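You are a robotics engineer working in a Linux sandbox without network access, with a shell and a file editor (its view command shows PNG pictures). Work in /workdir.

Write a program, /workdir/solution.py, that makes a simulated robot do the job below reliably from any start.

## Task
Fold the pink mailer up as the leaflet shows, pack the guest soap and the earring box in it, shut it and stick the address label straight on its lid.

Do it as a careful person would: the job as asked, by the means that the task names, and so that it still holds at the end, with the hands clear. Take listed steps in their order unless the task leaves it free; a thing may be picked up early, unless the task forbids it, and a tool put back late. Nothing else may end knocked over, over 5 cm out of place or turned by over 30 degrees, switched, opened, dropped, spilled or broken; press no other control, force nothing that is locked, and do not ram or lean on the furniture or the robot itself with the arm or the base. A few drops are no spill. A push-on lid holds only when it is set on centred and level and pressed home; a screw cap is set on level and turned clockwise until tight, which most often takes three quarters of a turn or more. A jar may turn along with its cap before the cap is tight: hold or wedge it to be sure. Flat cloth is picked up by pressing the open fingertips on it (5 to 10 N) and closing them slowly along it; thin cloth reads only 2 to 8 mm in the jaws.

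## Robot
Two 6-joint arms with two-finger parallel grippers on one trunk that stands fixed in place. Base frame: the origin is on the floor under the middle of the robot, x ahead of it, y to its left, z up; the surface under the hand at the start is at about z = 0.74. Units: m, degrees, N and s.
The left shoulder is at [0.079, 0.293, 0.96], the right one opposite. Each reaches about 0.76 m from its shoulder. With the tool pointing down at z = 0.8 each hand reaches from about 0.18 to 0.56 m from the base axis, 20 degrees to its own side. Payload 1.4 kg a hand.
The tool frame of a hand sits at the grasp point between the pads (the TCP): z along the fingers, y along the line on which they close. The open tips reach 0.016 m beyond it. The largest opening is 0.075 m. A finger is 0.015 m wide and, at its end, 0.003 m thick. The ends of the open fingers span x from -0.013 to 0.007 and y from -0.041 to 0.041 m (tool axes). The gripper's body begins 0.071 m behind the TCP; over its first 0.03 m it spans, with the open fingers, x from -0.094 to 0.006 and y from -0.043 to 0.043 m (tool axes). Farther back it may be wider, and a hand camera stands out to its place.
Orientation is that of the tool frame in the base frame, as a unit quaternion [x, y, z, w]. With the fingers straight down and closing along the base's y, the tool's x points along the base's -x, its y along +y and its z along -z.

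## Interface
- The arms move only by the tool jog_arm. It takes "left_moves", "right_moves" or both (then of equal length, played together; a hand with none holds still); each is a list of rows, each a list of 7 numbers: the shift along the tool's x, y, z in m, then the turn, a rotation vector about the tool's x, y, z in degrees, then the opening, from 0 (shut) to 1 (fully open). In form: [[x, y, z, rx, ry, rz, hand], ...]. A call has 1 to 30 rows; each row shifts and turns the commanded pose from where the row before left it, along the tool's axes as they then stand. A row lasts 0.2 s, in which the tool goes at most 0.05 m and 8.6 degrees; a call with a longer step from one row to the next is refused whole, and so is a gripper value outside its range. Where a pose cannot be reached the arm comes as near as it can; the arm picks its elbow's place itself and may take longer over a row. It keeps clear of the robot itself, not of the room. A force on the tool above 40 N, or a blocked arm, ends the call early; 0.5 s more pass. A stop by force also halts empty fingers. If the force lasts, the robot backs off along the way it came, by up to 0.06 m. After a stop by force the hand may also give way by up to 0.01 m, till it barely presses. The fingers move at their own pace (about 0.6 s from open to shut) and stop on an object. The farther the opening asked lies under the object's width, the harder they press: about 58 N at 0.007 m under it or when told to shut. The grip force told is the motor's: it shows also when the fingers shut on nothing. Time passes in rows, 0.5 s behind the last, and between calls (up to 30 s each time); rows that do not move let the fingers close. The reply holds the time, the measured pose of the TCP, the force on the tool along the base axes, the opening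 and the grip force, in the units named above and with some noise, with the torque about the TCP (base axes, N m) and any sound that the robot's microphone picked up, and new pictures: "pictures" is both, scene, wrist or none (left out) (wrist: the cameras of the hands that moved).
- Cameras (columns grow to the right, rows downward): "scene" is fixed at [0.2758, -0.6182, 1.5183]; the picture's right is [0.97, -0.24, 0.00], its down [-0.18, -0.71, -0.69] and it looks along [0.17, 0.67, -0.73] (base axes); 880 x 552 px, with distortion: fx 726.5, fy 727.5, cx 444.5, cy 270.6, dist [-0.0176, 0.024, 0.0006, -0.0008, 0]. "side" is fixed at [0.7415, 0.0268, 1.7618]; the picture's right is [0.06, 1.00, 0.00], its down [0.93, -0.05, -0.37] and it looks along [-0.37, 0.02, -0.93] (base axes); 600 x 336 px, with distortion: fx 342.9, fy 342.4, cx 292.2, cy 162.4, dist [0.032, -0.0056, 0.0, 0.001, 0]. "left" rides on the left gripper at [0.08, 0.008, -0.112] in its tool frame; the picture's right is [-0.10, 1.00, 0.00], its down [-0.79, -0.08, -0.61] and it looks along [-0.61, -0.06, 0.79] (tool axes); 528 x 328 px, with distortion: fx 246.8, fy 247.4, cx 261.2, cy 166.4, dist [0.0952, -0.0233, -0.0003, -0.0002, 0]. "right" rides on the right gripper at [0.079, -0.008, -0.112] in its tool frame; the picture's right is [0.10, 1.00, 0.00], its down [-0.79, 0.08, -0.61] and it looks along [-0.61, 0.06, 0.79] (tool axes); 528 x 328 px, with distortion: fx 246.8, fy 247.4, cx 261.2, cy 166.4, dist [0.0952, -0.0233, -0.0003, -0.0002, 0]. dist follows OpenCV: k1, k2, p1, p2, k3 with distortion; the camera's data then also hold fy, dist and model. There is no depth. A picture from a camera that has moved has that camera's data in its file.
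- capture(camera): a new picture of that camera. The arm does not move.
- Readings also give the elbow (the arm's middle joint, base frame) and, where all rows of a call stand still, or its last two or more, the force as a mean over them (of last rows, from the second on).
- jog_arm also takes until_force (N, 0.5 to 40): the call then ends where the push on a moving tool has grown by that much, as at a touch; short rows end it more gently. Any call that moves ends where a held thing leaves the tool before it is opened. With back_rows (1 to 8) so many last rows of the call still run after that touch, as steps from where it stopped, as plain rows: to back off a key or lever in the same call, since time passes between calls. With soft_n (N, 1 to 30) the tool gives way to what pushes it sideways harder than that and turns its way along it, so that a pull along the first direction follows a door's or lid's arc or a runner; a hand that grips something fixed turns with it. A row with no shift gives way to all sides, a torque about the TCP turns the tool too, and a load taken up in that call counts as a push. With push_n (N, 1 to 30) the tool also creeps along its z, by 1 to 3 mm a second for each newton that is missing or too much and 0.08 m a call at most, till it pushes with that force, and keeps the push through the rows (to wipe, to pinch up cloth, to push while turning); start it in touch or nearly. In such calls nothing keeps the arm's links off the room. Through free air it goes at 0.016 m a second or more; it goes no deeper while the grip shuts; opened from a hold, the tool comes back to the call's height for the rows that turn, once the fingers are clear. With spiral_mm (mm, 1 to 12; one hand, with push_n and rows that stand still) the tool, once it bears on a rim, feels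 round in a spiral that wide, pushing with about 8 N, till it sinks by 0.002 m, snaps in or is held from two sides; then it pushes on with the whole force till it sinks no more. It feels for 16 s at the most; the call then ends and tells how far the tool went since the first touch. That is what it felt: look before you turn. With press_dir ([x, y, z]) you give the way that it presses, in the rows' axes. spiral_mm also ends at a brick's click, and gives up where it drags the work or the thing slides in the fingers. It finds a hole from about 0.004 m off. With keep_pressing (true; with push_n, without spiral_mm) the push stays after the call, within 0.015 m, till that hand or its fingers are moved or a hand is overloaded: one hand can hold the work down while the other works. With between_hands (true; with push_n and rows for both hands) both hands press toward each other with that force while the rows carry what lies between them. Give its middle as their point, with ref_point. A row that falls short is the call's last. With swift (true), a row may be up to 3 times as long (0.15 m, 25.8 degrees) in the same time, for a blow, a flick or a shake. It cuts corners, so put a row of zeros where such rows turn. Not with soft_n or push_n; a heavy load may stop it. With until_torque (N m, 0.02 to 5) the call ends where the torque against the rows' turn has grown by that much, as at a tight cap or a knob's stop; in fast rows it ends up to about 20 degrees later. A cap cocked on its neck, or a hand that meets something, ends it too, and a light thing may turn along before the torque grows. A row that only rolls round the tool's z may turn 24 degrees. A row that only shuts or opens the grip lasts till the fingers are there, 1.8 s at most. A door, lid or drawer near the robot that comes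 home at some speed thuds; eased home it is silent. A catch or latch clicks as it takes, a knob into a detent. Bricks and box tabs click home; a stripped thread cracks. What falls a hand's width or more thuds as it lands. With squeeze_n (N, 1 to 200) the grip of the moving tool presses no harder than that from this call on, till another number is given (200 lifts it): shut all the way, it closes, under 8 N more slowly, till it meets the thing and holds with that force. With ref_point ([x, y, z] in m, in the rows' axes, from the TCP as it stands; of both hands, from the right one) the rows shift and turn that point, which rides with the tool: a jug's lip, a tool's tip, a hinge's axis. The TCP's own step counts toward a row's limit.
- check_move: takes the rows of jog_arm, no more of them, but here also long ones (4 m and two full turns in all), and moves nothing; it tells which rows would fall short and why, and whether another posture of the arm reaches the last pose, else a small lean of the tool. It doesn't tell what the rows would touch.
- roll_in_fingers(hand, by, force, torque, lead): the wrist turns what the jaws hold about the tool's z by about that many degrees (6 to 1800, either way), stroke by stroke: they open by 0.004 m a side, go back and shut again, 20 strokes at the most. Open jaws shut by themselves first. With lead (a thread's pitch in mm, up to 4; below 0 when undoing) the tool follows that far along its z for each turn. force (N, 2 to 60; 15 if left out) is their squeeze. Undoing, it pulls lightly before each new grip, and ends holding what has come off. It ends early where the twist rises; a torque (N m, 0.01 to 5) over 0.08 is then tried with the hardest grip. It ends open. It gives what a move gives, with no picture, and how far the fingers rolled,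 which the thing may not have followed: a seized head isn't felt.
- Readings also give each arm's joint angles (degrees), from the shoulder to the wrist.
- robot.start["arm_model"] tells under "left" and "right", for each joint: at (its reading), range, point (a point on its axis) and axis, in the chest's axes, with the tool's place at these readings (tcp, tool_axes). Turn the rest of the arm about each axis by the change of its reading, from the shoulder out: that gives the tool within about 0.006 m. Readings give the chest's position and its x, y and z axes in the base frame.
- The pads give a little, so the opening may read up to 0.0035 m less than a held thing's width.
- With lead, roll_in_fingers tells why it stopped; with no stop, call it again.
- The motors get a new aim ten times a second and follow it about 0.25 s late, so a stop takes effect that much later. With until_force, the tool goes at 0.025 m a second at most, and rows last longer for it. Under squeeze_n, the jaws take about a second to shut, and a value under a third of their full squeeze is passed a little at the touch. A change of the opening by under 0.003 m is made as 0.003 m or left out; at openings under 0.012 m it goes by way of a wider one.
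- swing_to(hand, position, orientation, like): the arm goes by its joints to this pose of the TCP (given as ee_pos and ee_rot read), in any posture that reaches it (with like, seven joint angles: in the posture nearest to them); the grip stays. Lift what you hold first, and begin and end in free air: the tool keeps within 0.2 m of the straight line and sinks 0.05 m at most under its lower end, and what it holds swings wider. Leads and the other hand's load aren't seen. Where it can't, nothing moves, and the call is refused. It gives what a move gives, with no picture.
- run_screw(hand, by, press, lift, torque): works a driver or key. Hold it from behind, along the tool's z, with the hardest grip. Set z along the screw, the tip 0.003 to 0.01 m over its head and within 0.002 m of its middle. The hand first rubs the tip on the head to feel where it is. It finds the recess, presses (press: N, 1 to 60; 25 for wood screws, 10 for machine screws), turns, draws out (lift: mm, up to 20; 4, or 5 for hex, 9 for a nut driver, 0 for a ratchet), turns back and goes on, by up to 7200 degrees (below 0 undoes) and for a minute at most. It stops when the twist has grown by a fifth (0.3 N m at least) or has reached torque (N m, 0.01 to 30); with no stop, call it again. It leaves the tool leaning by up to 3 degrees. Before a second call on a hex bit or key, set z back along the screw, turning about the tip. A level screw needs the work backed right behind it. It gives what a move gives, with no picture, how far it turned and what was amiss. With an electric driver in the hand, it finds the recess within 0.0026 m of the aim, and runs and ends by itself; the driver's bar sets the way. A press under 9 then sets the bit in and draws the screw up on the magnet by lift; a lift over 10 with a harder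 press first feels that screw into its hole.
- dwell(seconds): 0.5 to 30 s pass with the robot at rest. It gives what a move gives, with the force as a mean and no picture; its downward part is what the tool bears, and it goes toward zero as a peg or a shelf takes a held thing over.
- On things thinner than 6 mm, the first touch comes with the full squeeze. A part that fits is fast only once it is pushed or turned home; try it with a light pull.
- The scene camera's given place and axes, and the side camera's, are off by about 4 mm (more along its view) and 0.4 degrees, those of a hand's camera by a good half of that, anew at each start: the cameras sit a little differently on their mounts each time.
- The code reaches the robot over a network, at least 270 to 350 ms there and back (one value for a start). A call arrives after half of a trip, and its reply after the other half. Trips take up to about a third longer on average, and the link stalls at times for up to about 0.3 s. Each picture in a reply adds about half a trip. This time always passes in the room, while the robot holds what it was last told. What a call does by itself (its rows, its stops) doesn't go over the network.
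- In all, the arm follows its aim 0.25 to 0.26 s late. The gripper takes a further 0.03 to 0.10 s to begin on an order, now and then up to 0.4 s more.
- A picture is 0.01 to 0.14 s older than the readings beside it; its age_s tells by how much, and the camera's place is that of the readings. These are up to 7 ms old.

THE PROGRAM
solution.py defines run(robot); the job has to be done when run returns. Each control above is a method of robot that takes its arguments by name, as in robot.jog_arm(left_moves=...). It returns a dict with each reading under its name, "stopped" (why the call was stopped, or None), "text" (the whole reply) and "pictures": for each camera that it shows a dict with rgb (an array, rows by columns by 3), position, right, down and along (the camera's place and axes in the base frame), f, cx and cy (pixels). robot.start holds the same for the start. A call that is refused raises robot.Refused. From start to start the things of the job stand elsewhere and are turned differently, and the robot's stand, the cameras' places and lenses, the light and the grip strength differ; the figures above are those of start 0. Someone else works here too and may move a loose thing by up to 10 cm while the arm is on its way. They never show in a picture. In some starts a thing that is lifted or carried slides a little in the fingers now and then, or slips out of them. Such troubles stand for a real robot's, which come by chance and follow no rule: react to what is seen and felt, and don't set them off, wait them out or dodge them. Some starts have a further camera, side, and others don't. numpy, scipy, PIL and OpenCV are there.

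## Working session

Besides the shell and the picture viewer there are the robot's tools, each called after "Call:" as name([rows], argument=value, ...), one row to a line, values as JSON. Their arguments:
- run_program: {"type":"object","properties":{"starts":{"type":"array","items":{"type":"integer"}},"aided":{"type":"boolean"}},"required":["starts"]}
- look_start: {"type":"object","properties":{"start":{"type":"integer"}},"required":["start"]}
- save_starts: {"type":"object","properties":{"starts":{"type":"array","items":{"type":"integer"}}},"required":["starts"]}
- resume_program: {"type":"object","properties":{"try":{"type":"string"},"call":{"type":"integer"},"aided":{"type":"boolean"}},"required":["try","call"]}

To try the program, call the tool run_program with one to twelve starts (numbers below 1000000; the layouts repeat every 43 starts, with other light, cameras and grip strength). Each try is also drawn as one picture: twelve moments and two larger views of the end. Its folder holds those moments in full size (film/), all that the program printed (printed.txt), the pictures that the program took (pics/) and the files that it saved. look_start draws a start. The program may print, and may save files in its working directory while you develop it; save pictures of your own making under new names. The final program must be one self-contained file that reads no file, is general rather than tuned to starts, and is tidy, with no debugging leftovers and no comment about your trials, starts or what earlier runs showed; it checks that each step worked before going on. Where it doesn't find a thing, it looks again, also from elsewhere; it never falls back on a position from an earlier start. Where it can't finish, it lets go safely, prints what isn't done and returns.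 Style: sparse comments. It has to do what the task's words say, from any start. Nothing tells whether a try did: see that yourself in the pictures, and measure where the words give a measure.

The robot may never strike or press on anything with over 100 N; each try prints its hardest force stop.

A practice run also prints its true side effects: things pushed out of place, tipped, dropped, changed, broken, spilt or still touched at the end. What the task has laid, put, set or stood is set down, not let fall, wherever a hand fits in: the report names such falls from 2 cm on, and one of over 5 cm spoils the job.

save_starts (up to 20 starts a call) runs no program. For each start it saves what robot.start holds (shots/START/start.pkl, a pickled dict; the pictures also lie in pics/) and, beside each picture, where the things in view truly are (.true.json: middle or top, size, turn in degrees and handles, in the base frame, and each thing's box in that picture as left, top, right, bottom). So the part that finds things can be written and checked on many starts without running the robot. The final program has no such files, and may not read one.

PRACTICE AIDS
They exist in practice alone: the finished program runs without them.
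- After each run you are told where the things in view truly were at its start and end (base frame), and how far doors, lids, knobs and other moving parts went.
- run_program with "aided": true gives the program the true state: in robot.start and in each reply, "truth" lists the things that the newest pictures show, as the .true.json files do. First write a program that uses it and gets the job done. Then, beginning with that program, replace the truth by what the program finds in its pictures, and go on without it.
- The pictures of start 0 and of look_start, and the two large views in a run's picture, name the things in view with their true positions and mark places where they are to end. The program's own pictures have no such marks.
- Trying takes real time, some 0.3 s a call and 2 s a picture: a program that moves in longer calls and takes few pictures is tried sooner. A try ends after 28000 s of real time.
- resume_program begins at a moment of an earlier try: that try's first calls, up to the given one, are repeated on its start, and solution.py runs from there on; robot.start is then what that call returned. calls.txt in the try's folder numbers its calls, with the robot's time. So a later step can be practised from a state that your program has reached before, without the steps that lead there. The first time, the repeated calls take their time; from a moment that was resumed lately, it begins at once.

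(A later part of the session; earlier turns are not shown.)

```bash
cd /workdir; cat dev/core.py
```

```text
import itertools
import re

import cv2
import numpy as np
from scipy.ndimage import grey_erosion, map_coordinates
from scipy.spatial.transform import Rotation

# Lengths are in mm and angles in degrees. The mailer's frame has its origin on the table under
# the middle of the base, X to the right and Y toward the lid.
HANDS = ("left", "right")
OTHER = {"left": "right", "right": "left"}
SIDE = {"left": -1, "right": 1}
TABLE = 740.0
X, Y, Z = np.eye(3)
OPEN = 75.0
CARD = 3.0
NEAR, FAR = 170, 760


class Trouble(Exception):
    pass


class Unreachable(Trouble):
    pass


class Blocked(Trouble):
    pass


def vec(*v):
    return np.array(v, float)


def unit(v):
    return np.asarray(v, float) / np.linalg.norm(v)


def sin(a):
    return np.sin(np.radians(a))


def cos(a):
    return np.cos(np.radians(a))


def wrap(a, period=360.0):
    return (a + period / 2) % period - period / 2


def rot(v):
    return cv2.Rodrigues(np.radians(np.asarray(v, float)))[0]


def rotvec(R):
    return np.degrees(cv2.Rodrigues(R)[0].ravel())


def pose(p=(0, 0, 0), R=None):
    T = np.eye(4)
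    T[:3, 3] = p
    if R is not None:
        T[:3, :3] = R
    return T


def inv(T):
    return pose(-T[:3, :3].T @ T[:3, 3], T[:3, :3].T)


def at(T, P):
    return np.asarray(P, float) @ T[:3, :3].T + T[:3, 3]


def about(point, v):
    R = rot(v)
    return pose(point - R @ point, R)


def nudge(x):
    return pose(x[:3], rot(x[3:]))


def offset(T):
    return np.r_[T[:3, 3], rotvec(T[:3, :3])]


def blend(A, B, s):
    R = A[:3, :3] @ rot(s * rotvec(A[:3, :3].T @ B[:3, :3]))
    return pose(A[:3, 3] + s * (B[:3, 3] - A[:3, 3]), R)


def flat_pose(x, y, yaw):
    return pose((x, y, TABLE), rot((0, 0, yaw)))


def yaw_of(T):
    return np.degrees(np.arctan2(T[1, 0], T[0, 0]))


def climb(score, P, steps, turn):
    """Shifts and turns a pose on the table, in ever smaller steps, while its score rises."""
    for step in steps:
        moves = [np.eye(4)] + [nudge(sign * step * e) for e in np.diag(vec(1, 1, 0, 0, 0, turn))[[0, 1, 5]] for sign in (1, -1)]
        for _ in range(6):
            best = np.argmax([score(P @ move) for move in moves])
            P = P @ moves[best]
            if not best:
                break
    return P


def carried(T):
    """Turns a small shift and turn in T's frame into the same motion in T's parent frame."""
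    R = T[:3, :3]
    A = np.zeros((6, 6))
    A[:3, :3] = A[3:, 3:] = R
    A[:3, 3:] = np.cross(T[:3, 3], R.T).T * np.pi / 180
    return A


# ---------------------------------------------------------------- the blank

def make_panels():
    def mirrored(half):
        return half + [(-x, y) for x, y in half[::-1] if x]

    def strip(a, b, ya, yb):
        return [(a, -ya), (b, -yb), (b, yb), (a, ya)]

    panels = {
        "base": (None, (0, 51.5), -X, strip(-93.3, 93.3, 51.5, 51.5)),
        "front": ("base", (0, -51.5), -X, mirrored(
            [(0, -102), (7, -105), (10, -112), (90, -112), (90, -51.5)])),
        "back": (None, (0, 51.5), X, mirrored([(90, 51.5), (90, 112.4)])),
        "lid": ("back", (0, 112.4), X, mirrored([(82.1, 112.4), (82.1, 212.1)])),
        "tuck": ("lid", (0, 212.1), X, mirrored([(79, 212.1), (79, 250), (74, 262), (62, 267)])),
    }
    ear = [(90, 54), (135, 54), (139, 58), (139, 94), (114, 109), (90, 110)]
    wing = [(82.1, 113), (100, 118), (120, 133), (135, 158), (135, 188), (82.1, 205)]
    for hand, s in SIDE.items():
        for name, parent, x, shape in (
                ("front ear", "front", 90, [(a, -b) for a, b in ear[::-1]]),
                ("back ear", "back", 90, ear),
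                ("wing", "lid", 82.1, wing),
                ("wall", "base", 93.3, strip(93.3, 154.3, 52, 52)),
                ("top", hand + " wall", 154.3, strip(154.3, 161.1, 50, 50)),
                ("inner", hand + " top", 161.1, strip(161.1, 221, 48, 46))):
            panels[f"{hand} {name}"] = (parent, (s * x, 0), -s * Y, [(s * a, b) for a, b in shape[::s]])
    return panels


PANELS = make_panels()


def panel_poses(angles):
    """Each panel's pose. The angles of base and back wall count from the table, the others from their parent."""
    T = {}
    for name, (parent, point, axis, _) in PANELS.items():
        T[name] = T.get(parent, np.eye(4)) @ about(vec(*point, CARD / 2), axis * angles.get(name, 0.0))
    return T


def panel_rim(shape, step=4.0, trim=3.0):
    P = np.c_[shape, np.full(len(shape), CARD)]
    rim = []
    for a, b in zip(P, np.roll(P, -1, 0)):
        t = unit(b - a)
        rim += [(a + t * s, t, np.cross(t, Z)) for s in np.arange(trim, np.linalg.norm(b - a) - trim + 1, step)]
    return np.array(rim)


def blank_outline():
    shapes = [np.array(panel[3], np.float32) for panel in PANELS.values()]
    rim, owner = [], []
    for name, panel in PANELS.items():
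        for point in panel_rim(panel[3]):
            if all(cv2.pointPolygonTest(s, tuple((point[0] + 5 * point[2])[:2]), False) < 0 for s in shapes):
                rim.append(point)
                owner.append(name)
    return np.array(rim), np.array(owner)


def make_atlas():
    atlas = np.full((600, 600), -1, np.int8)
    for k, panel in enumerate(PANELS.values()):
        cv2.fillPoly(atlas, [np.round(np.array(panel[3]) + 299.5).astype(np.int32)], k)
    return atlas


def lineage(name):
    return [name] + lineage(PANELS[name][0]) if name else []


OUTLINE, OWNER = blank_outline()
NAMES = list(PANELS)
ATLAS = make_atlas()
RIMS = [panel_rim(panel[3], 8, 4) for panel in PANELS.values()]
RIM, RIM_PANEL = np.concatenate(RIMS), np.repeat(range(len(RIMS)), [len(rim) for rim in RIMS])
SWINGS = np.array([[hinge in lineage(name) for hinge in NAMES] for name in NAMES])
ROOTS = [NAMES.index("base"), NAMES.index("back")]
HINGES = np.array([(vec(*point, CARD / 2), axis) for _, point, axis, _ in PANELS.values()])


def panel_frames(M, angles):
    return M @ np.array(list(panel_poses(angles).values()))


def eyes(frames):
    """The camera's place in each panel's frame, and the height of the face that it sees."""
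    eye = -np.einsum("...ji,...j->...i", frames[..., :3, :3], frames[..., :3, 3])
    return eye, CARD * (eye[..., 2] > CARD / 2)


def depths(frames, panels, rays):
    """How far along each of a camera's rays each panel lies."""
    eye, face = (a.astype(np.float32) for a in eyes(frames))
    d = frames[..., :3, :3].swapaxes(-1, -2).astype(np.float32) @ rays.T.astype(np.float32)
    s = (face - eye[..., 2])[..., None] / (d[..., 2, :] + 1e-9)
    x, y = (np.clip(s * d[..., i, :] + (eye[..., i, None] + 300), 0, 599).astype(np.int32) for i in (0, 1))
    return np.where((ATLAS[y, x] == np.reshape(panels, (-1, 1))) & (s > 0), s, np.inf)


def first_hit(frames, rays):
    """The panel that each ray meets first, or -1."""
    s = depths(frames, range(len(frames)), rays)
    return np.where(np.isfinite(s.min(0)), s.argmin(0), -1)


# Silhouette of an open finger (tool frame): its outer edge, then the far edge of its inner face.
FINGER_EDGES = ([(7, 55.3, -38), (7, 49.3, -24), (7, 43.9, -10), (7, 41.7, 4), (7, 40.5, 10)],
                [(-7.8, 37.5, 12), (-18.2, 37.5, 0), (-27, 37.5, -14), (-37.5, 37.5, -30)])
FINGER_END = (5.4, 38.7, 16)
TIP = vec(-1, 0, 16)
CARD_TINT = vec(5.32, 5.04, 5.07)


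# ---------------------------------------------------------------- pictures

class View:
    """A picture, with its colours taken relative to the flat card's (tint)."""

    def __init__(self, picture, tint=CARD_TINT):
        self.rgb = np.ascontiguousarray(picture["rgb"])
        axes = np.stack([picture["right"], picture["down"], picture["along"]], 1)
        self.T = pose(1000 * np.asarray(picture["position"]), Rotation.from_matrix(axes).as_matrix())
        self.focal = vec(picture["f"], picture.get("fy", picture["f"]))
        self.centre = vec(picture["cx"], picture["cy"])
        self.dist = list(picture.get("dist", [0.0] * 5))
        self.log = np.log(cv2.GaussianBlur(self.rgb.astype(np.float32), (0, 0), 0.7) + 12) - np.float32(tint)
        self.light, green, blue = cv2.split(self.log)
        self.red, self.pink = self.light - green, blue - green
        self.magenta = self.red + 0.55 * self.pink + 0.15
        self.card = np.where(self.rgb[..., 0] > 247, np.maximum(self.magenta, self.pink + 0.12), self.magenta)
        self.shown = np.clip(np.maximum((self.light + 0.85) / 0.2, self.card / 0.05 - 0.6), 0, 1) * (self.rgb[..., 1] < 244)

    def colour(self, kind):
        """A picture that is above zero where it shows that kind of thing."""
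        if kind == "card":
            return self.card
        if kind == "wood":
            return np.minimum(0.09 - abs(self.red + 0.12), -0.23 - self.pink)
        white = np.minimum(self.pink + 0.19, self.red + 0.42)
        if kind == "paper":
            return np.minimum(white, self.light + 0.75)
        if kind == "earring box":
            image = np.minimum(-0.33 - self.magenta, self.pink + 0.27)
        elif kind == "guest soap":
            image = np.minimum(np.maximum(-0.455 - self.pink, -0.245 - self.magenta), -0.22 - self.pink)
        else:
            image = np.minimum(np.minimum(white, -0.06 - self.magenta), self.light + 0.45)
        return cv2.morphologyEx(image, cv2.MORPH_CLOSE, np.ones((7, 7), np.uint8))

    def marks(self, kind):
        """+1 on that kind of thing, -1 on anything else, 0 where it is too dark or bright to tell."""
        return np.where(self.colour(kind) > 0, 1, -self.shown).astype(np.float32)

    def pixels(self, P):
        """Projects points given in the camera's frame."""
        z = np.maximum(P[..., 2], 1e-3)
        x, y = P[..., 0] / z, P[..., 1] / z
        k1, k2, p1, p2, k3 = self.dist
        r2 = np.minimum(x * x + y * y, 2.2)
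        g = 1 + r2 * (k1 + r2 * (k2 + r2 * k3))
        u = np.stack([x * g + 2 * p1 * x * y + p2 * (r2 + 2 * x * x),
                      y * g + 2 * p2 * x * y + p1 * (r2 + 2 * y * y)], -1)
        return np.clip(u * self.focal + self.centre, -1e4, 1e4)

    def project(self, P):
        return self.pixels(at(inv(self.T), P))

    def sample(self, image, u):
        return map_coordinates(image, [u[..., 1], u[..., 0]], order=1, cval=np.nan)

    def from_above(self, image, grid):
        u = self.project(grid).astype(np.float32)
        return cv2.remap(image, u[..., 0], u[..., 1], cv2.INTER_LINEAR, borderValue=(np.nan,) * 4)

    def edges(self, T, rim, reach, image, shown):
        """Seeks where the image drops across each rim point (place, tangent, outward). T leads to the camera's frame."""
        Q = at(T, rim[:, 0])
        u = self.pixels(Q)
        n = (self.pixels(at(T, rim[:, 0] + rim[:, 1])) - u)[:, ::-1] * (1, -1)
        n *= np.sign(((self.pixels(at(T, rim[:, 0] + rim[:, 2])) - u) * n).sum(1))[:, None]
        n /= np.linalg.norm(n, axis=1)[:, None] + 1e-9
        s = np.arange(-reach - 2, reach + 2.01, 0.5)
        line = u[:, None] + n[:, None] * s[:, None]
        level, shown = self.sample(image, line), self.sample(shown, line)
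        drop = np.nan_to_num((level[:, :-8] - level[:, 8:]) * np.minimum(shown[:, :-8], shown[:, 8:]))
        peak = drop.max(1)
        near = abs(np.arange(drop.shape[1]) - drop.argmax(1)[:, None]) < 7
        w = np.clip(drop - 0.6 * peak[:, None], 0, None) * near
        miss = w @ s[4:-4] / (w.sum(1) + 1e-9)
        slope = np.stack([((self.pixels(at(nudge(e * 0.05), Q)) - u) * n).sum(1) / 0.05 for e in np.eye(6)], 1)
        return miss, slope, (peak > 0.15) & (abs(miss) < reach - 0.6)

    def fit(self, T, rim, reaches, spread, fingers=False):
        """Refines T. Returns it, its information matrix in the camera's frame and the points that agree."""
        image, shown = self.card, self.shown
        if fingers:
            image, shown = -0.62 * np.exp(np.minimum(self.log.mean(2), -0.1)), np.ones_like(shown)
        prior, T0 = np.diag(1 / np.asarray(spread, float) ** 2), T
        for reach in reaches:
            miss, slope, found = self.edges(T, rim, reach, image, shown)
            gone = offset(T @ inv(T0))
            x = np.zeros(6)
            for _ in range(6):
                w = found / (1 + ((miss - slope @ x) / max(reach / 5, 0.5)) ** 2) / max(reach / 4, 1) ** 2
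                info = slope.T @ (slope * w[:, None])
                x = np.linalg.solve(info + prior, slope.T @ (w * miss) - prior @ gone)
            T = nudge(x) @ T
        return T, info, found & (abs(miss - slope @ x) < 1.2)


def trial_angles(name):
    if name in ("base", "back", "lid"):
        return np.arange(-12 * (name == "lid"), 36 if name == "base" else 97, 4)
    return np.arange(-49 * ("front ear" in name), 120, 7)


class Sight:
    """A picture prepared for following the mailer. Its camera may be off by spread (mm, degrees)."""

    def __init__(self, view, spread):
        self.view, self.T, self.spread = view, view.T, np.repeat(spread, 3)
        self.near = view.T[2, 3] < TABLE + 500
        outer = (view.red - view.pink + 0.12 * view.light) / 0.15
        self.layers = cv2.merge([np.clip(view.card / 0.12, -1, 1), outer, view.light / 0.3, view.shown])
        cell = 6
        coarse = cv2.blur(self.layers, (3, 3))[cell // 2::cell, cell // 2::cell]
        u = np.stack(np.meshgrid(*(np.arange(n) * cell + cell // 2 for n in coarse.shape[1::-1])), -1)
        rays = cv2.undistortPoints(((u - view.centre) / view.focal).reshape(-1, 1, 2), np.eye(3), np.array(view.dist))[:, 0]
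        card, _, _, shown = coarse.reshape(-1, 4).T
        self.rays, self.card = np.c_[rays, np.ones(len(rays))][shown > 0.8], card[shown > 0.8]

    def covered(self, frames):
        return first_hit(inv(self.T) @ frames, self.rays) >= 0

    def edges(self, frames, reach):
        """For the rim points in view: which, where, the way across the edge, its miss (px) and a weight."""
        frames = inv(self.T) @ frames
        F = frames[RIM_PANEL]
        rim = RIM.copy()
        rim[:, 0, 2] = eyes(frames)[1][RIM_PANEL]
        Q, along, outward = (rim @ F[:, :3, :3].swapaxes(1, 2)).swapaxes(0, 1)
        Q = Q + F[:, :3, 3]
        across = np.cross(along, Q)
        across /= np.linalg.norm(across, axis=1)[:, None]
        slant = (across * outward).sum(1)
        across *= np.sign(slant)[:, None]
        u = self.view.pixels(Q)
        k = np.flatnonzero((abs(slant) > 0.2) & (Q[:, 2] > 40) & (abs(u - self.view.centre) < self.view.centre - 3).all(1))
        inside, outside = first_hit(frames, np.r_[Q[k] - 2 * outward[k], Q[k] + 5 * across[k]]).reshape(2, -1)
        alike = (outside >= 0) & ((frames[outside, :3, 2] * F[k, :3, 2]).sum(1) > 0.85)
        keep = (inside == RIM_PANEL[k]) & ~alike
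        k, free = k[keep], outside[keep] < 0
        if not len(k):
            return k, Q[k], Q[k], np.zeros(0), np.zeros(0), 0
        Q, u = Q[k], u[k]
        scale = np.linalg.norm(Q, axis=1)[:, None] / self.view.focal[0]
        s = np.arange(-reach - 2.0, reach + 2.1)
        line = (u[:, None] + (self.view.pixels(Q + across[k] * scale) - u)[:, None] * s[:, None]).astype(np.float32)
< truncated lines 385-610 >
...              H[joints, joints] = np.diag(1 / vec(1, 2, 2.5, 3, 3, 3) ** 2)
                b[joints] = -H[joints, joints] @ arm.error
                H[mount, mount] = seat
                b[mount] = pull - seat @ offset(arm.mount)
            H[24, 24] = 1 / 1.5 ** 2
            b[24] = (TABLE - self.places[0][2, 3]) * H[24, 24]
            for i, (M, (M0, weight)) in enumerate(zip(self.places, self.priors)):
                place = slice(25 + 3 * i, 28 + 3 * i)
                H[place, place] = np.diag(weight)
                b[place] = weight * offset(inv(M) @ M0)[[0, 1, 5]]
            self.misfit = []
            for hand, q, given, T, weight, i in self.sights:
                arm, k = self.arms[hand], HANDS.index(hand)
                C = arm.truly(q, given) @ arm.mount
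                _, points, axes = arm.chain(q + arm.error)
                local = carried(inv(C))
                J = np.zeros((6, size))
                J[:, 12 * k:12 * k + 6] = local @ np.c_[np.radians(np.cross(points, axes)), axes].T
                J[:, 12 * k + 6:12 * k + 12] = np.eye(6)
                J[:, [25 + 3 * i, 26 + 3 * i, 27 + 3 * i, 24]] = -carried(inv(C) @ self.places[i])[:, [0, 1, 5, 2]]
                e = offset(inv(C) @ self.places[i] @ inv(T))
                self.misfit.append(e @ weight @ e)
                if turn_no > 1:
                    weight = weight / (1 + self.misfit[-1] / 25)
                H += J.T @ weight @ J
                b += J.T @ weight @ e
            x = np.linalg.solve(H, b)
            for k, hand in enumerate(HANDS):
                self.arms[hand].error = self.arms[hand].error + x[12 * k:12 * k + 6]
                self.arms[hand].mount = self.arms[hand].mount @ nudge(x[12 * k + 6:12 * k + 12])
            for i, (dx, dy, turn) in enumerate(x[25:].reshape(-1, 3)):
                self.places[i] = self.places[i] @ nudge(vec(dx, dy, x[24], 0, 0, turn))
        return self.places[-1]


def table_grid(centre, half, cell, height):
    x = np.arange(-half, half + cell / 2, cell)
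    gx, gy = np.meshgrid(centre[0] + x, centre[1] + x)
    return np.stack([gx, gy, np.full_like(gx, TABLE + height)], -1)


def rectangle(x, y):
    return [(-x, -y), (x, -y), (x, y), (-x, y)]


def evidence(view, kind, grid, height=0):
    """Per cell of the grid, whether a block of that kind and height stands there."""
    marks = view.marks(kind)
    return np.min([np.nan_to_num(view.from_above(marks, grid + z * Z)) for z in {0, height}], 0)


def match(seen, grid, shapes, yaws, border=20):
    """The best score and pose of the shapes on a map of evidence."""
    cell = grid[0, 1, 0] - grid[0, 0, 0]
    half = int((max(np.linalg.norm(shape, axis=1).max() for shape in shapes) + border) / cell) + 1
    padded = np.pad(seen, half).astype(np.float32)
    best = (-np.inf,)
    for yaw in yaws:
        mask = np.zeros((2 * half + 1,) * 2, np.uint8)
        R = rot((0, 0, yaw))[:2, :2]
        for shape in shapes:
            cv2.fillPoly(mask, [np.round(16 * (np.array(shape) @ R.T / cell + half)).astype(np.int32)], 1, shift=4)
        ring = cv2.dilate(mask, np.ones((int(2 * border / cell) | 1,) * 2, np.uint8))
        score = cv2.matchTemplate(padded, 2.0 * mask.astype(np.float32) - ring, cv2.TM_CCORR) / ring.sum()
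        j, i = np.unravel_index(score.argmax(), score.shape)
        if score[j, i] > best[0]:
            best = (score[j, i], flat_pose(*grid[j, i, :2], yaw))
    return best


def find_block(views, kind, size, base, centre, half, yaws=range(0, 180, 10)):
    """The score and pose of a block of that kind and size, standing at height base within half of centre."""
    grid, shape = table_grid(centre, half + 50, 4, base), rectangle(size[0] / 2, size[1] / 2)
    seen = np.array([evidence(view, kind, grid, size[2]) for view in views])
    seen = np.clip((seen + 0.5 * (seen > 0)).sum(0), -1, 1)
    seen[(grid[..., 0] > FAR) | (grid[..., 0] < NEAR)] = -1
    score, P = match(seen, grid, [shape], yaws, 10)
    corners = [(x, y, base + z) for x, y in shape for z in (0, size[2])]
    views = [(view, view.marks(kind)) for view in views if np.nan_to_num(view.sample(view.marks(kind), view.project(at(P, [Z * (base + size[2])])))) > 0]

    def overlap(P):
        total = 0
        for view, marks in views:
            outline = cv2.convexHull(np.round(16 * view.project(at(P, corners))).astype(np.int32))
            total += marks[cv2.fillConvexPoly(np.zeros(marks.shape, np.uint8), outline, 1, shift=4) > 0].sum()
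        return total

    return score, climb(overlap, P, (3, 1.5, 0.7), 1.5)


def table_edge(views):
    """The x of the table's near edge."""
    grid = table_grid((540, 0), 420, 5, 0)[:, :73]
    wood, card = (np.array([evidence(view, kind, grid) for view in views]) for kind in ("wood", "card"))
    votes = (np.where(wood > 0, 1, 0.6 * wood) * (card < 0) - 0.04).sum((0, 1))
    return grid[0, np.cumsum(votes).argmin(), 0]


def match_blank(view, grid, yaws):
    return match(evidence(view, "card", grid), grid, [panel[3] for panel in PANELS.values()], yaws)


# ---------------------------------------------------------------- moving

def facing(point, body):
    """Tool axes with the fingers along point and the gripper's body, opposite its camera, toward body."""
    z = unit(point)
    x = unit(z * (z @ body) - body)
    return np.c_[x, np.cross(z, x), z]


def leaning(*tilts):
    """The fingers' direction: down, tilted by each (direction, angle)."""
    return unit(sum((np.asarray(d) * sin(a) / cos(a) for d, a in tilts), -Z))


def finger_tip(R, side, gap, x=-1.0):
    """The end of the inner face of the finger that lies toward side."""
    return vec(x, np.sign(R[:, 1] @ side) * gap / 2, 16)


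def placed(M, p, R, tip=TIP):
    return M @ pose(np.asarray(p, float) - R @ tip, R)


class Rig:
    def __init__(self, robot):
        self.robot = robot
        self.reply = robot.start
        axes = Rotation.from_matrix(np.array(self.reply["chest axes"]).T).as_matrix()
        chest = pose(1000 * np.array(self.reply["chest position"]), axes)
        self.arms = {h: Arm(self.reply["arm_model"][h], chest) for h in HANDS}
        self.aim = {h: self.reading(h) for h in HANDS}
        self.gap = {h: OPEN for h in HANDS}
        self.adrift = set()
        self.clicks = 0
        self.tints = {}
        self.floor = dict.fromkeys(HANDS, 0.0)

    def reading(self, hand):
        return pose(1000 * np.array(self.reply[hand + "_ee_pos"]),
                    Rotation.from_quat(self.reply[hand + "_ee_rot"]).as_matrix())

    def joints(self, hand):
        return np.array(self.reply[hand + "_joint angles"], float)[Arm.JOINTS]

    def width(self, hand):
        return 1000 * self.reply[hand + "_width"]

    def tool(self, hand):
        return self.arms[hand].truly(self.joints(hand), self.reading(hand))

    def command(self, hand, T, force=(0, 0, 0), tip=TIP, moment=(0, 0, 0)):
        arm = self.arms[hand]
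        q = arm.joints_for(T, self.joints(hand))
        lead = arm.strain(q, force, tip, moment)
        while abs(lead).max() > 0.5 and arm.room(q + lead) < 3:
            lead *= 0.85
        return arm.forward(q + lead)

    def reaches(self, hand, *poses, room=5):
        arm = self.arms[hand]
        try:
            for T in poses:
                q = arm.joints_for(T, margin=3)
                arm.solve(pose(8 * unit(T[:3, 3] - arm.points[1])) @ T, q)
                if arm.room(q) < room or q[2] > 148:
                    return False
        except Unreachable:
            return False
        return True

    def balls(self, hand, T):
        return self.arms[hand].hull(self.arms[hand].joints_for(T))

    def apart(self, left, right):
        """The clearance between the arms with their tools at these poses."""
        (a, ra), (b, rb) = self.balls("left", left), self.balls("right", right)
        return (np.linalg.norm(a[:, None] - b, axis=2) - ra[:, None] - rb).min()

    def eased(self, hand, T, most=40):
        """T, with the fingers leaning away from or toward the shoulder as far as is needed to reach it."""
        tip = at(T, TIP)
        outward = unit((tip - self.arms[hand].points[0]) * (1, 1, 0))
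        for lean in sorted(range(-most, most + 1, 4), key=lambda a: abs(a - 1)):
            leant = about(tip, np.cross(outward, Z) * lean) @ T
            if self.reaches(hand, leant):
                return leant
        raise Unreachable("a place is out of reach")

    def play(self, paths, gaps=None, rest=0, pictures="none", **options):
        """Runs rows of commanded poses. Returns False if a held thing left the fingers on the way."""
        gaps = gaps or {}
        paths = {h: list(paths.get(h) or [self.aim[h]]) for h in HANDS if h in paths or h in gaps}
        count = max(len(p) for p in [*paths.values(), *map(np.atleast_1d, gaps.values())]) + rest
        pad = lambda items: list(items) + [items[-1]] * (count - len(items))
        paths = {h: pad(p) for h, p in paths.items()}
        gaps = {h: pad(np.atleast_1d(gaps.get(h, self.gap[h]))) for h in paths}
        done, kept = 0, True
        while done < count:
            part, rows = {}, {}
            for h, path in paths.items():
                part[h] = [self.aim[h]]
                for T in path[done:done + 30]:
                    d = offset(inv(part[h][-1]) @ T)
                    share = min(1, 49 / (np.linalg.norm(d[:3]) + 1e-9), 8.5 / (np.linalg.norm(d[3:]) + 1e-9))
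                    part[h].append(part[h][-1] @ nudge(share * d))
                steps = [offset(inv(a) @ b) / (1000, 1000, 1000, 1, 1, 1) for a, b in zip(part[h], part[h][1:])]
                rows[h + "_moves"] = [[*map(float, s), float(np.clip(g / OPEN, 0, 1))]
                                      for s, g in zip(steps, gaps[h][done:])]
            row = min(count - done, 30)
            self.reply = self.robot.jog_arm(**rows, pictures=pictures if done + row == count else "none", **options)
            self.clicks += "click" in str(self.reply.get("heard", ""))
            why = self.reply["stopped"] or "".join(str(v) for k, v in self.reply.items() if "out of reach" in k)
            named = re.search(r"row (\d+)", why)
            row = min(row, int(named.group(1))) if named else row
            done += row
            for h in paths:
                self.gap[h] = gaps[h][done - 1]
                self.aim[h] = self.reading(h) if why else part[h][row]
            if why:
                self.adrift |= set(HANDS)
                kept = False
                if "left the tool" not in why:
                    raise Blocked(why)
        return kept

    def settle(self):
        """After a stop the commanded pose is known only roughly; a swing in free air sets it anew."""
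        for hand in sorted(self.adrift):
            T = self.aim[hand]
            try:
                self.reply = self.robot.swing_to(
                    hand=hand, position=list(T[:3, 3] / 1000), like=list(self.reply[hand + "_joint angles"]),
                    orientation=list(Rotation.from_matrix(T[:3, :3]).as_quat()))
            except self.robot.Refused:
                continue
            self.adrift.discard(hand)

    def line(self, hand, commands, step=35.0, turn=8.0, start=None):
        path, last = [], self.aim[hand] if start is None else start
        for T in commands:
            d = offset(inv(last) @ T)
            n = max(1, int(np.ceil(max(np.linalg.norm(d[:3]) / step, np.linalg.norm(d[3:]) / turn) - 1e-6)))
            path += [blend(last, T, (i + 1) / n) for i in range(n)]
            last = T
        return path

    def route(self, hand, poses, step=35.0, turn=8.0, start=None):
        return self.line(hand, [self.command(hand, T) for T in poses], step, turn, start)

    def move(self, hand, poses, gap=None, step=35.0, **options):
        return self.play({hand: self.route(hand, poses, step)}, None if gap is None else {hand: gap}, **options)

    def swing(self, hand, T, start=None):
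        """Rows to T on which the tool goes straight and the wrist rolls the way that its range allows."""
        arm = self.arms[hand]
        start = self.aim[hand] if start is None else start
        a, b = arm.solve(start, self.joints(hand)), arm.joints_for(T)
        end = arm.forward(b)
        for n in range(1, 80):
            d = offset(inv(start) @ end)
            if n < max(np.linalg.norm(d[:3]) / 45, np.linalg.norm(d[3:]) / 8.3):
                continue
            path = [start] + [arm.forward(a + (b - a) * (i + 1) / n) for i in range(n)]
            for i, P in enumerate(path[1:]):
                P[2, 3] = max(P[2, 3], start[2, 3] + (end[2, 3] - start[2, 3]) * (i + 1) / n - 3)
            steps = np.array([offset(inv(p) @ q) for p, q in zip(path, path[1:])])
            if np.linalg.norm(steps[:, :3], axis=1).max() < 48 and np.linalg.norm(steps[:, 3:], axis=1).max() < 8.5:
                return path[1:]
        raise Unreachable("no way to a pose")

    def rise(self, hand, height, step=30.0):
        lack = height - at(self.tool(hand), TIP)[2]
        if lack < 8:
            return []
        try:
            return self.route(hand, [self.eased(hand, pose(Z * lack) @ self.tool(hand))], step)
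        except Unreachable:
            return self.line(hand, [pose(Z * lack) @ self.reading(hand)], step)

    def cross(self, hand, T, height, step=30.0, start=None):
        """Rows across at a clear height and down to T."""
        above = self.eased(hand, pose(Z * max(0, height - at(T, TIP)[2])) @ T)
        path = self.swing(hand, above, start)
        return path if np.allclose(above, T) else path + self.route(hand, [T], step, start=path[-1])

    def view(self, camera):
        pictures = self.reply.setdefault("pictures", {})
        if camera not in pictures:
            pictures[camera] = self.robot.capture(camera=camera)["pictures"][camera]
        return View(pictures[camera], self.tints.get(camera, CARD_TINT))

    def balance(self, camera, M):
        """Learns a camera's tint from the blank at M and the table round it."""
        view, colours = self.look(camera), []
        for kind, beyond, shade in (("card", -15, 0), ("wood", 15, vec(-0.04, 0.08, -0.26))):
            u = view.project(at(M, OUTLINE[:, 0] + beyond * OUTLINE[:, 2]))
            u = u[(view.sample(view.colour(kind), u) > 0) & (view.sample(view.rgb[..., 0].astype(float), u) < 238)]
            colours += list(np.stack([view.sample(view.log[..., i], u) for i in range(3)], 1) - shade)
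        if len(colours) > 30:
            self.tints[camera] = self.tints.get(camera, CARD_TINT) + np.median(colours - np.mean(colours, 1)[:, None], 0)

    def look(self, camera):
        """A picture with its camera's true place."""
        view = self.view(camera)
        if camera in HANDS:
            view.T = self.camera(camera, view)
        return view

    def camera(self, hand, view):
        return self.arms[hand].truly(self.joints(hand), view.T) @ self.arms[hand].mount
```

```bash
cd /workdir; sed -n 385,612p dev/core.py
```

```text
        profile = cv2.remap(self.layers, line[..., 0], line[..., 1], cv2.INTER_LINEAR)
        inner, outer = (profile[:, :-4] + profile[:, 1:-3]) / 2, (profile[:, 3:-1] + profile[:, 4:]) / 2
        step = inner - outer
        strength = np.maximum(step[..., 0] / 1.5, ~free[:, None] * np.tanh(np.hypot(step[..., 1], step[..., 2])) * 0.8)
        strength *= (inner[..., 0] > 0) * np.minimum(inner[..., 3], outer[..., 3])
        s = s[2:-2]
        best = (strength * (1 - 0.4 * abs(s) / reach)).argmax(1)
        peak = strength[np.arange(len(k)), best]
        w = np.clip(strength - 0.6 * peak[:, None], 0, None) * (abs(s - s[best, None]) < 3)
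        miss = w @ s / (w.sum(1) + 1e-9)
        weight = np.clip(2.5 * peak - 0.6, 0, 1) * (abs(miss) < reach - 0.5)
        return k, Q, across[k] / scale, miss, weight, profile[..., 3].min(1).sum()


class Tracker:
    """Fits the mailer's place and the angles of its creases, of which only the loose ones give much, to pictures."""

    def __init__(self, sights, M, angles, loose):
        self.sights, self.M, self.M0 = sights, M, M
        self.angles = np.array([angles[name] for name in NAMES], float)
        self.expected = self.angles.copy()
        self.leeway = np.array([8 if name in loose else 1.2 for name in NAMES])
        for sight in sights:
            sight.T = sight.view.T

    def frames(self):
        return panel_frames(self.M, dict(zip(NAMES, self.angles)))

    def hinges(self, frames):
        points, axes = (frames[:, :3, :3] @ HINGES.swapaxes(1, 2)).transpose(2, 0, 1)
        return points + frames[:, :3, 3], axes

    def refine(self, reaches):
        n = 3 + len(NAMES)
        sigma = np.concatenate([(12, 12, 4), self.leeway] + [sight.spread for sight in self.sights])
        for reach in reaches:
            frames, rows, misses, weights = self.frames(), [], [], []
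            points, axes = self.hinges(frames)
            for i, sight in enumerate(self.sights):
                k, Q, g, miss, weight, _ = sight.edges(frames, reach)
                P, G = at(sight.T, Q), g @ sight.T[:3, :3].T
                J = np.zeros((len(k), len(sigma)))
                J[:, :2] = G @ self.M[:3, :2]
                J[:, 2] = np.radians(np.cross(P - self.M[:3, 3], G)[:, 2])
                J[:, 3:n] = np.radians(np.cross(P, G) @ axes.T - G @ np.cross(axes, points).T) * SWINGS[RIM_PANEL[k]]
                J[:, n + 6 * i:n + 6 * i + 6] = -np.c_[g, np.radians(np.cross(Q, g))]
                noise = np.sqrt(0.5 + 0.6 * (g * g).sum(1) + (reach / 6) ** 2)
                rows.append(J / noise[:, None])
                misses.append(miss / noise)
                weights.append(weight)
            J, miss, weight = map(np.concatenate, (rows, misses, weights))
            gone = np.concatenate([offset(inv(self.M0) @ self.M)[[0, 1, 5]], self.angles - self.expected]
                                  + [offset(inv(sight.view.T) @ sight.T) for sight in self.sights])
            x = np.zeros(len(sigma))
            for width in (4, 3, 2, 1.5, 1.2, 1.2):
                w = weight / (1 + ((miss - J @ x) / width) ** 2) ** 2 / 3
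                H = J.T @ (J * w[:, None]) + np.diag(sigma ** -2)
                x = np.linalg.solve(H, J.T @ (w * miss) - gone / sigma ** 2)
            self.M = self.M @ nudge(vec(x[0], x[1], 0, 0, 0, x[2]))
            self.angles += x[3:n]
            self.angles[ROOTS] = np.maximum(self.angles[ROOTS], 0)
            for sight, shift in zip(self.sights, x[n:].reshape(-1, 6)):
                sight.T = sight.T @ nudge(shift)
        self.seen = np.sqrt(np.diag(np.linalg.inv(H)))[3:n] < 4.5

    def score(self, M, angles, edges=True):
        frames, total = panel_frames(M, dict(zip(NAMES, angles))), 0
        for sight in self.sights:
            total += sight.card[sight.covered(frames)].sum()
            if edges:
                *_, miss, weight, shown = sight.edges(frames, 4)
                total += 1.5 * weight @ np.exp(-miss ** 2 / 12) - 0.6 * shown
        return total

    def search(self, starts):
        """Moves the mailer to where it covers most card."""
        cover = lambda M: self.score(M, self.angles, False)
        self.M = self.M0 = max((climb(cover, M, (64, 32, 16, 8), 0.4) for M in starts), key=cover)

    def rethink(self, name):
        """Takes another angle for a crease if it fits clearly better."""
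        h = NAMES.index(name)
        values = np.r_[self.angles[h], trial_angles(name)]
        scores = np.array([self.score(self.M, np.where(np.arange(len(NAMES)) == h, a, self.angles)) for a in values])
        best = (scores - 5 * np.minimum(abs(values - values[0]) / 20, 1)).argmax()
        self.angles[h] = self.expected[h] = values[best]
        if best:
            self.leeway[h] = 8
        return best > 0

    def follow(self, unsure):
        """Returns the share of the rim in view that is found on an edge."""
        self.refine((22, 14, 8, 5))
        for _ in range(2):
            changed = [self.rethink(name) for name in NAMES if name in unsure]
            self.refine((12, 8, 5, 3) if any(changed) else (3, 3))
            if not any(changed) or len(changed) < 2:
                break
        self.angles = np.where(self.seen & (self.leeway > 2), self.angles, self.expected)
        found = [sight.edges(self.frames(), 4)[3:] for sight in self.sights if sight.near]
        return min((weight @ np.exp(-miss ** 2 / 12) + 15) / (shown + 25) for miss, weight, shown in found)


def finger_rim():
    rim = []
    for edge, outward in zip(FINGER_EDGES, (Y, -Y)):
        edge = np.array(edge, float)
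        for a, b in zip(edge[:-1], edge[1:]):
            rim += [(a + s * (b - a), unit(b - a), outward) for s in (0.2, 0.5, 0.8)]
    rim = np.array(rim + [(FINGER_END, Y, Z)] * 3)
    return np.concatenate([rim, rim * (1, -1, 1)])


FINGERS = finger_rim()


# ---------------------------------------------------------------- arms

class Arm:
    JOINTS = [0, 1, 3, 4, 5, 6]
    STIFFNESS = vec(270, 400, 300, 17, 14, 9)

    def __init__(self, model, chest):
        pick = lambda key: np.array(model[key], float)[self.JOINTS]
        self.home, self.limits = pick("at"), pick("range")
        self.points = at(chest, 1000 * pick("point"))
        self.axes = np.array([chest[:3, :3] @ unit(a) for a in pick("axis")])
        axes = Rotation.from_matrix(np.array(model["tool_axes"]).T).as_matrix()
        self.tool = chest @ pose(1000 * np.array(model["tcp"]), axes)
        self.error = np.zeros(6)
        self.mount = np.eye(4)

    def chain(self, q):
        T, points, axes = np.eye(4), [], []
        for p, a, turn in zip(self.points, self.axes, q - self.home):
            points.append(at(T, p))
            axes.append(T[:3, :3] @ a)
            T = T @ about(p, a * turn)
        return T @ self.tool, np.array(points), np.array(axes)

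    def forward(self, q):
        return self.chain(q)[0]

    def guess(self, T):
        wrist = at(T, (-43, 0, -167))[:2] - self.points[0, :2]
        heading = np.degrees(np.arctan2(wrist[1], wrist[0]))
        roll = wrap(np.degrees(np.arctan2(-T[1, 0], -T[0, 0])) - heading)
        sense = np.sign(self.axes[0, 2])
        return vec(sense * heading, 35, 80, 50, 90, -sense * np.clip(roll, -110, 110))

    def solve(self, T, near=None):
        for q in ([] if near is None else [near]) + [self.guess(T)]:
            for _ in range(30):
                C, points, axes = self.chain(q)
                e = np.r_[T[:3, 3] - C[:3, 3], 3 * rotvec(T[:3, :3] @ C[:3, :3].T)]
                if e @ e < 0.003:
                    return q
                J = np.c_[np.radians(np.cross(axes, C[:3, 3] - points)), 3 * axes].T
                dq = np.linalg.solve(J.T @ J + 0.002 * np.eye(6), J.T @ e)
                q = np.clip(q + dq * min(1, 25 / abs(dq).max()), self.limits[:, 0] - 6, self.limits[:, 1] + 6)
        raise Unreachable("a pose is out of reach")

    def joints_for(self, T, near=None, margin=0.5):
        """The joint readings at which the tool truly is at T."""
        q = self.solve(T, near) - self.error
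        if (q < self.limits[:, 0] + margin).any() or (q > self.limits[:, 1] - margin).any():
            raise Unreachable("a pose lies beyond a joint's range")
        return q

    def room(self, q):
        """How far the wrist, the gripper and its camera stay from the robot's own base."""
        T, points, _ = self.chain(q)
        parts = np.r_[points[3:], at(T, [(88, 0, -124), (-72, 24, -93), (-72, -24, -93)])]
        beyond = np.maximum(parts[:, [0, 2]] - (180, 863), 0)
        return (np.linalg.norm(beyond, axis=1) - (38, 36, 33, 20, 24, 24)).min()

    def hull(self, q):
        """Balls (centres, radii) that cover the hand and the forearm."""
        T, points, _ = self.chain(q)
        hand = np.array([(-1, 0, 12, 6), (-12, 0, -20, 18), (-18, 0, -55, 28), (-55, 0, -60, 24), (88, 0, -124, 20),
                         (40, 0, -124, 10), (-43, 0, -120, 33), *((x, y, -93, 24) for x in (-16, -72) for y in (-24, 24))])
        links = [a + s * (b - a) for a, b in zip(points[2:], points[3:]) for s in (0.25, 0.5, 0.75, 1)]
        return np.r_[at(T, hand[:, :3]), links], np.r_[hand[:, 3], [37] * len(links)]

    def strain(self, q, force, tip, moment):
        """How far the soft joints' aim has to lead for the tool's tip to exert that force and moment."""
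        T, points, axes = self.chain(q + self.error)
        return np.degrees((np.cross(axes, at(T, tip) - points) @ force / 1000 + axes @ moment) / self.STIFFNESS)

    def truly(self, q, reading):
        return self.forward(q + self.error) @ inv(self.forward(q)) @ reading


class Calibration:
    """Finds each arm's joint errors and camera seat from its pictures of the blank and of its own fingers."""

    def __init__(self, arms):
        self.arms = arms
        self.seat = {h: (np.diag([1 / 2.3 ** 2] * 3 + [1 / 0.3 ** 2] * 3), np.zeros(6)) for h in HANDS}
        self.sights, self.places, self.priors = [], [], []

    def new_place(self, M, spread):
        self.places.append(M)
        self.priors.append((M, 1 / np.asarray(spread, float) ** 2))

    def add_fingers(self, hand, view, reading):
        T0 = inv(view.T) @ reading
        T, info, good = view.fit(T0, FINGERS, (9, 5, 3), [2.3] * 3 + [0.3] * 3, fingers=True)
        if good.sum() > 20:
            H, b = self.seat[hand]
            self.seat[hand] = (H + info / 8, b + info / 8 @ offset(T0 @ inv(T)))

    def add(self, hand, q, given, T, info):
        floor = carried(pose((0, 0, 130)))
        floor = floor @ np.diag([0.6 ** 2] * 3 + [0.2 ** 2] * 3) @ floor.T
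        weight = np.linalg.inv(np.linalg.inv(info / 6 + 1e-6 * np.eye(6)) + floor)
        self.sights.append((hand, q, given, T, weight, len(self.places) - 1))

    def solve(self):
        size = 25 + 3 * len(self.places)
        for turn_no in range(4):
            H, b = np.zeros((size, size)), np.zeros(size)
            for k, hand in enumerate(HANDS):
                arm, (seat, pull) = self.arms[hand], self.seat[hand]
                joints, mount = slice(12 * k, 12 * k + 6), slice(12 * k + 6, 12 * k + 12)
                H[joints, joints] = np.diag(1 / vec(1, 2, 2.5, 3, 3, 3) ** 2)
                b[joints] = -H[joints, joints] @ arm.error
                H[mount, mount] = seat
```

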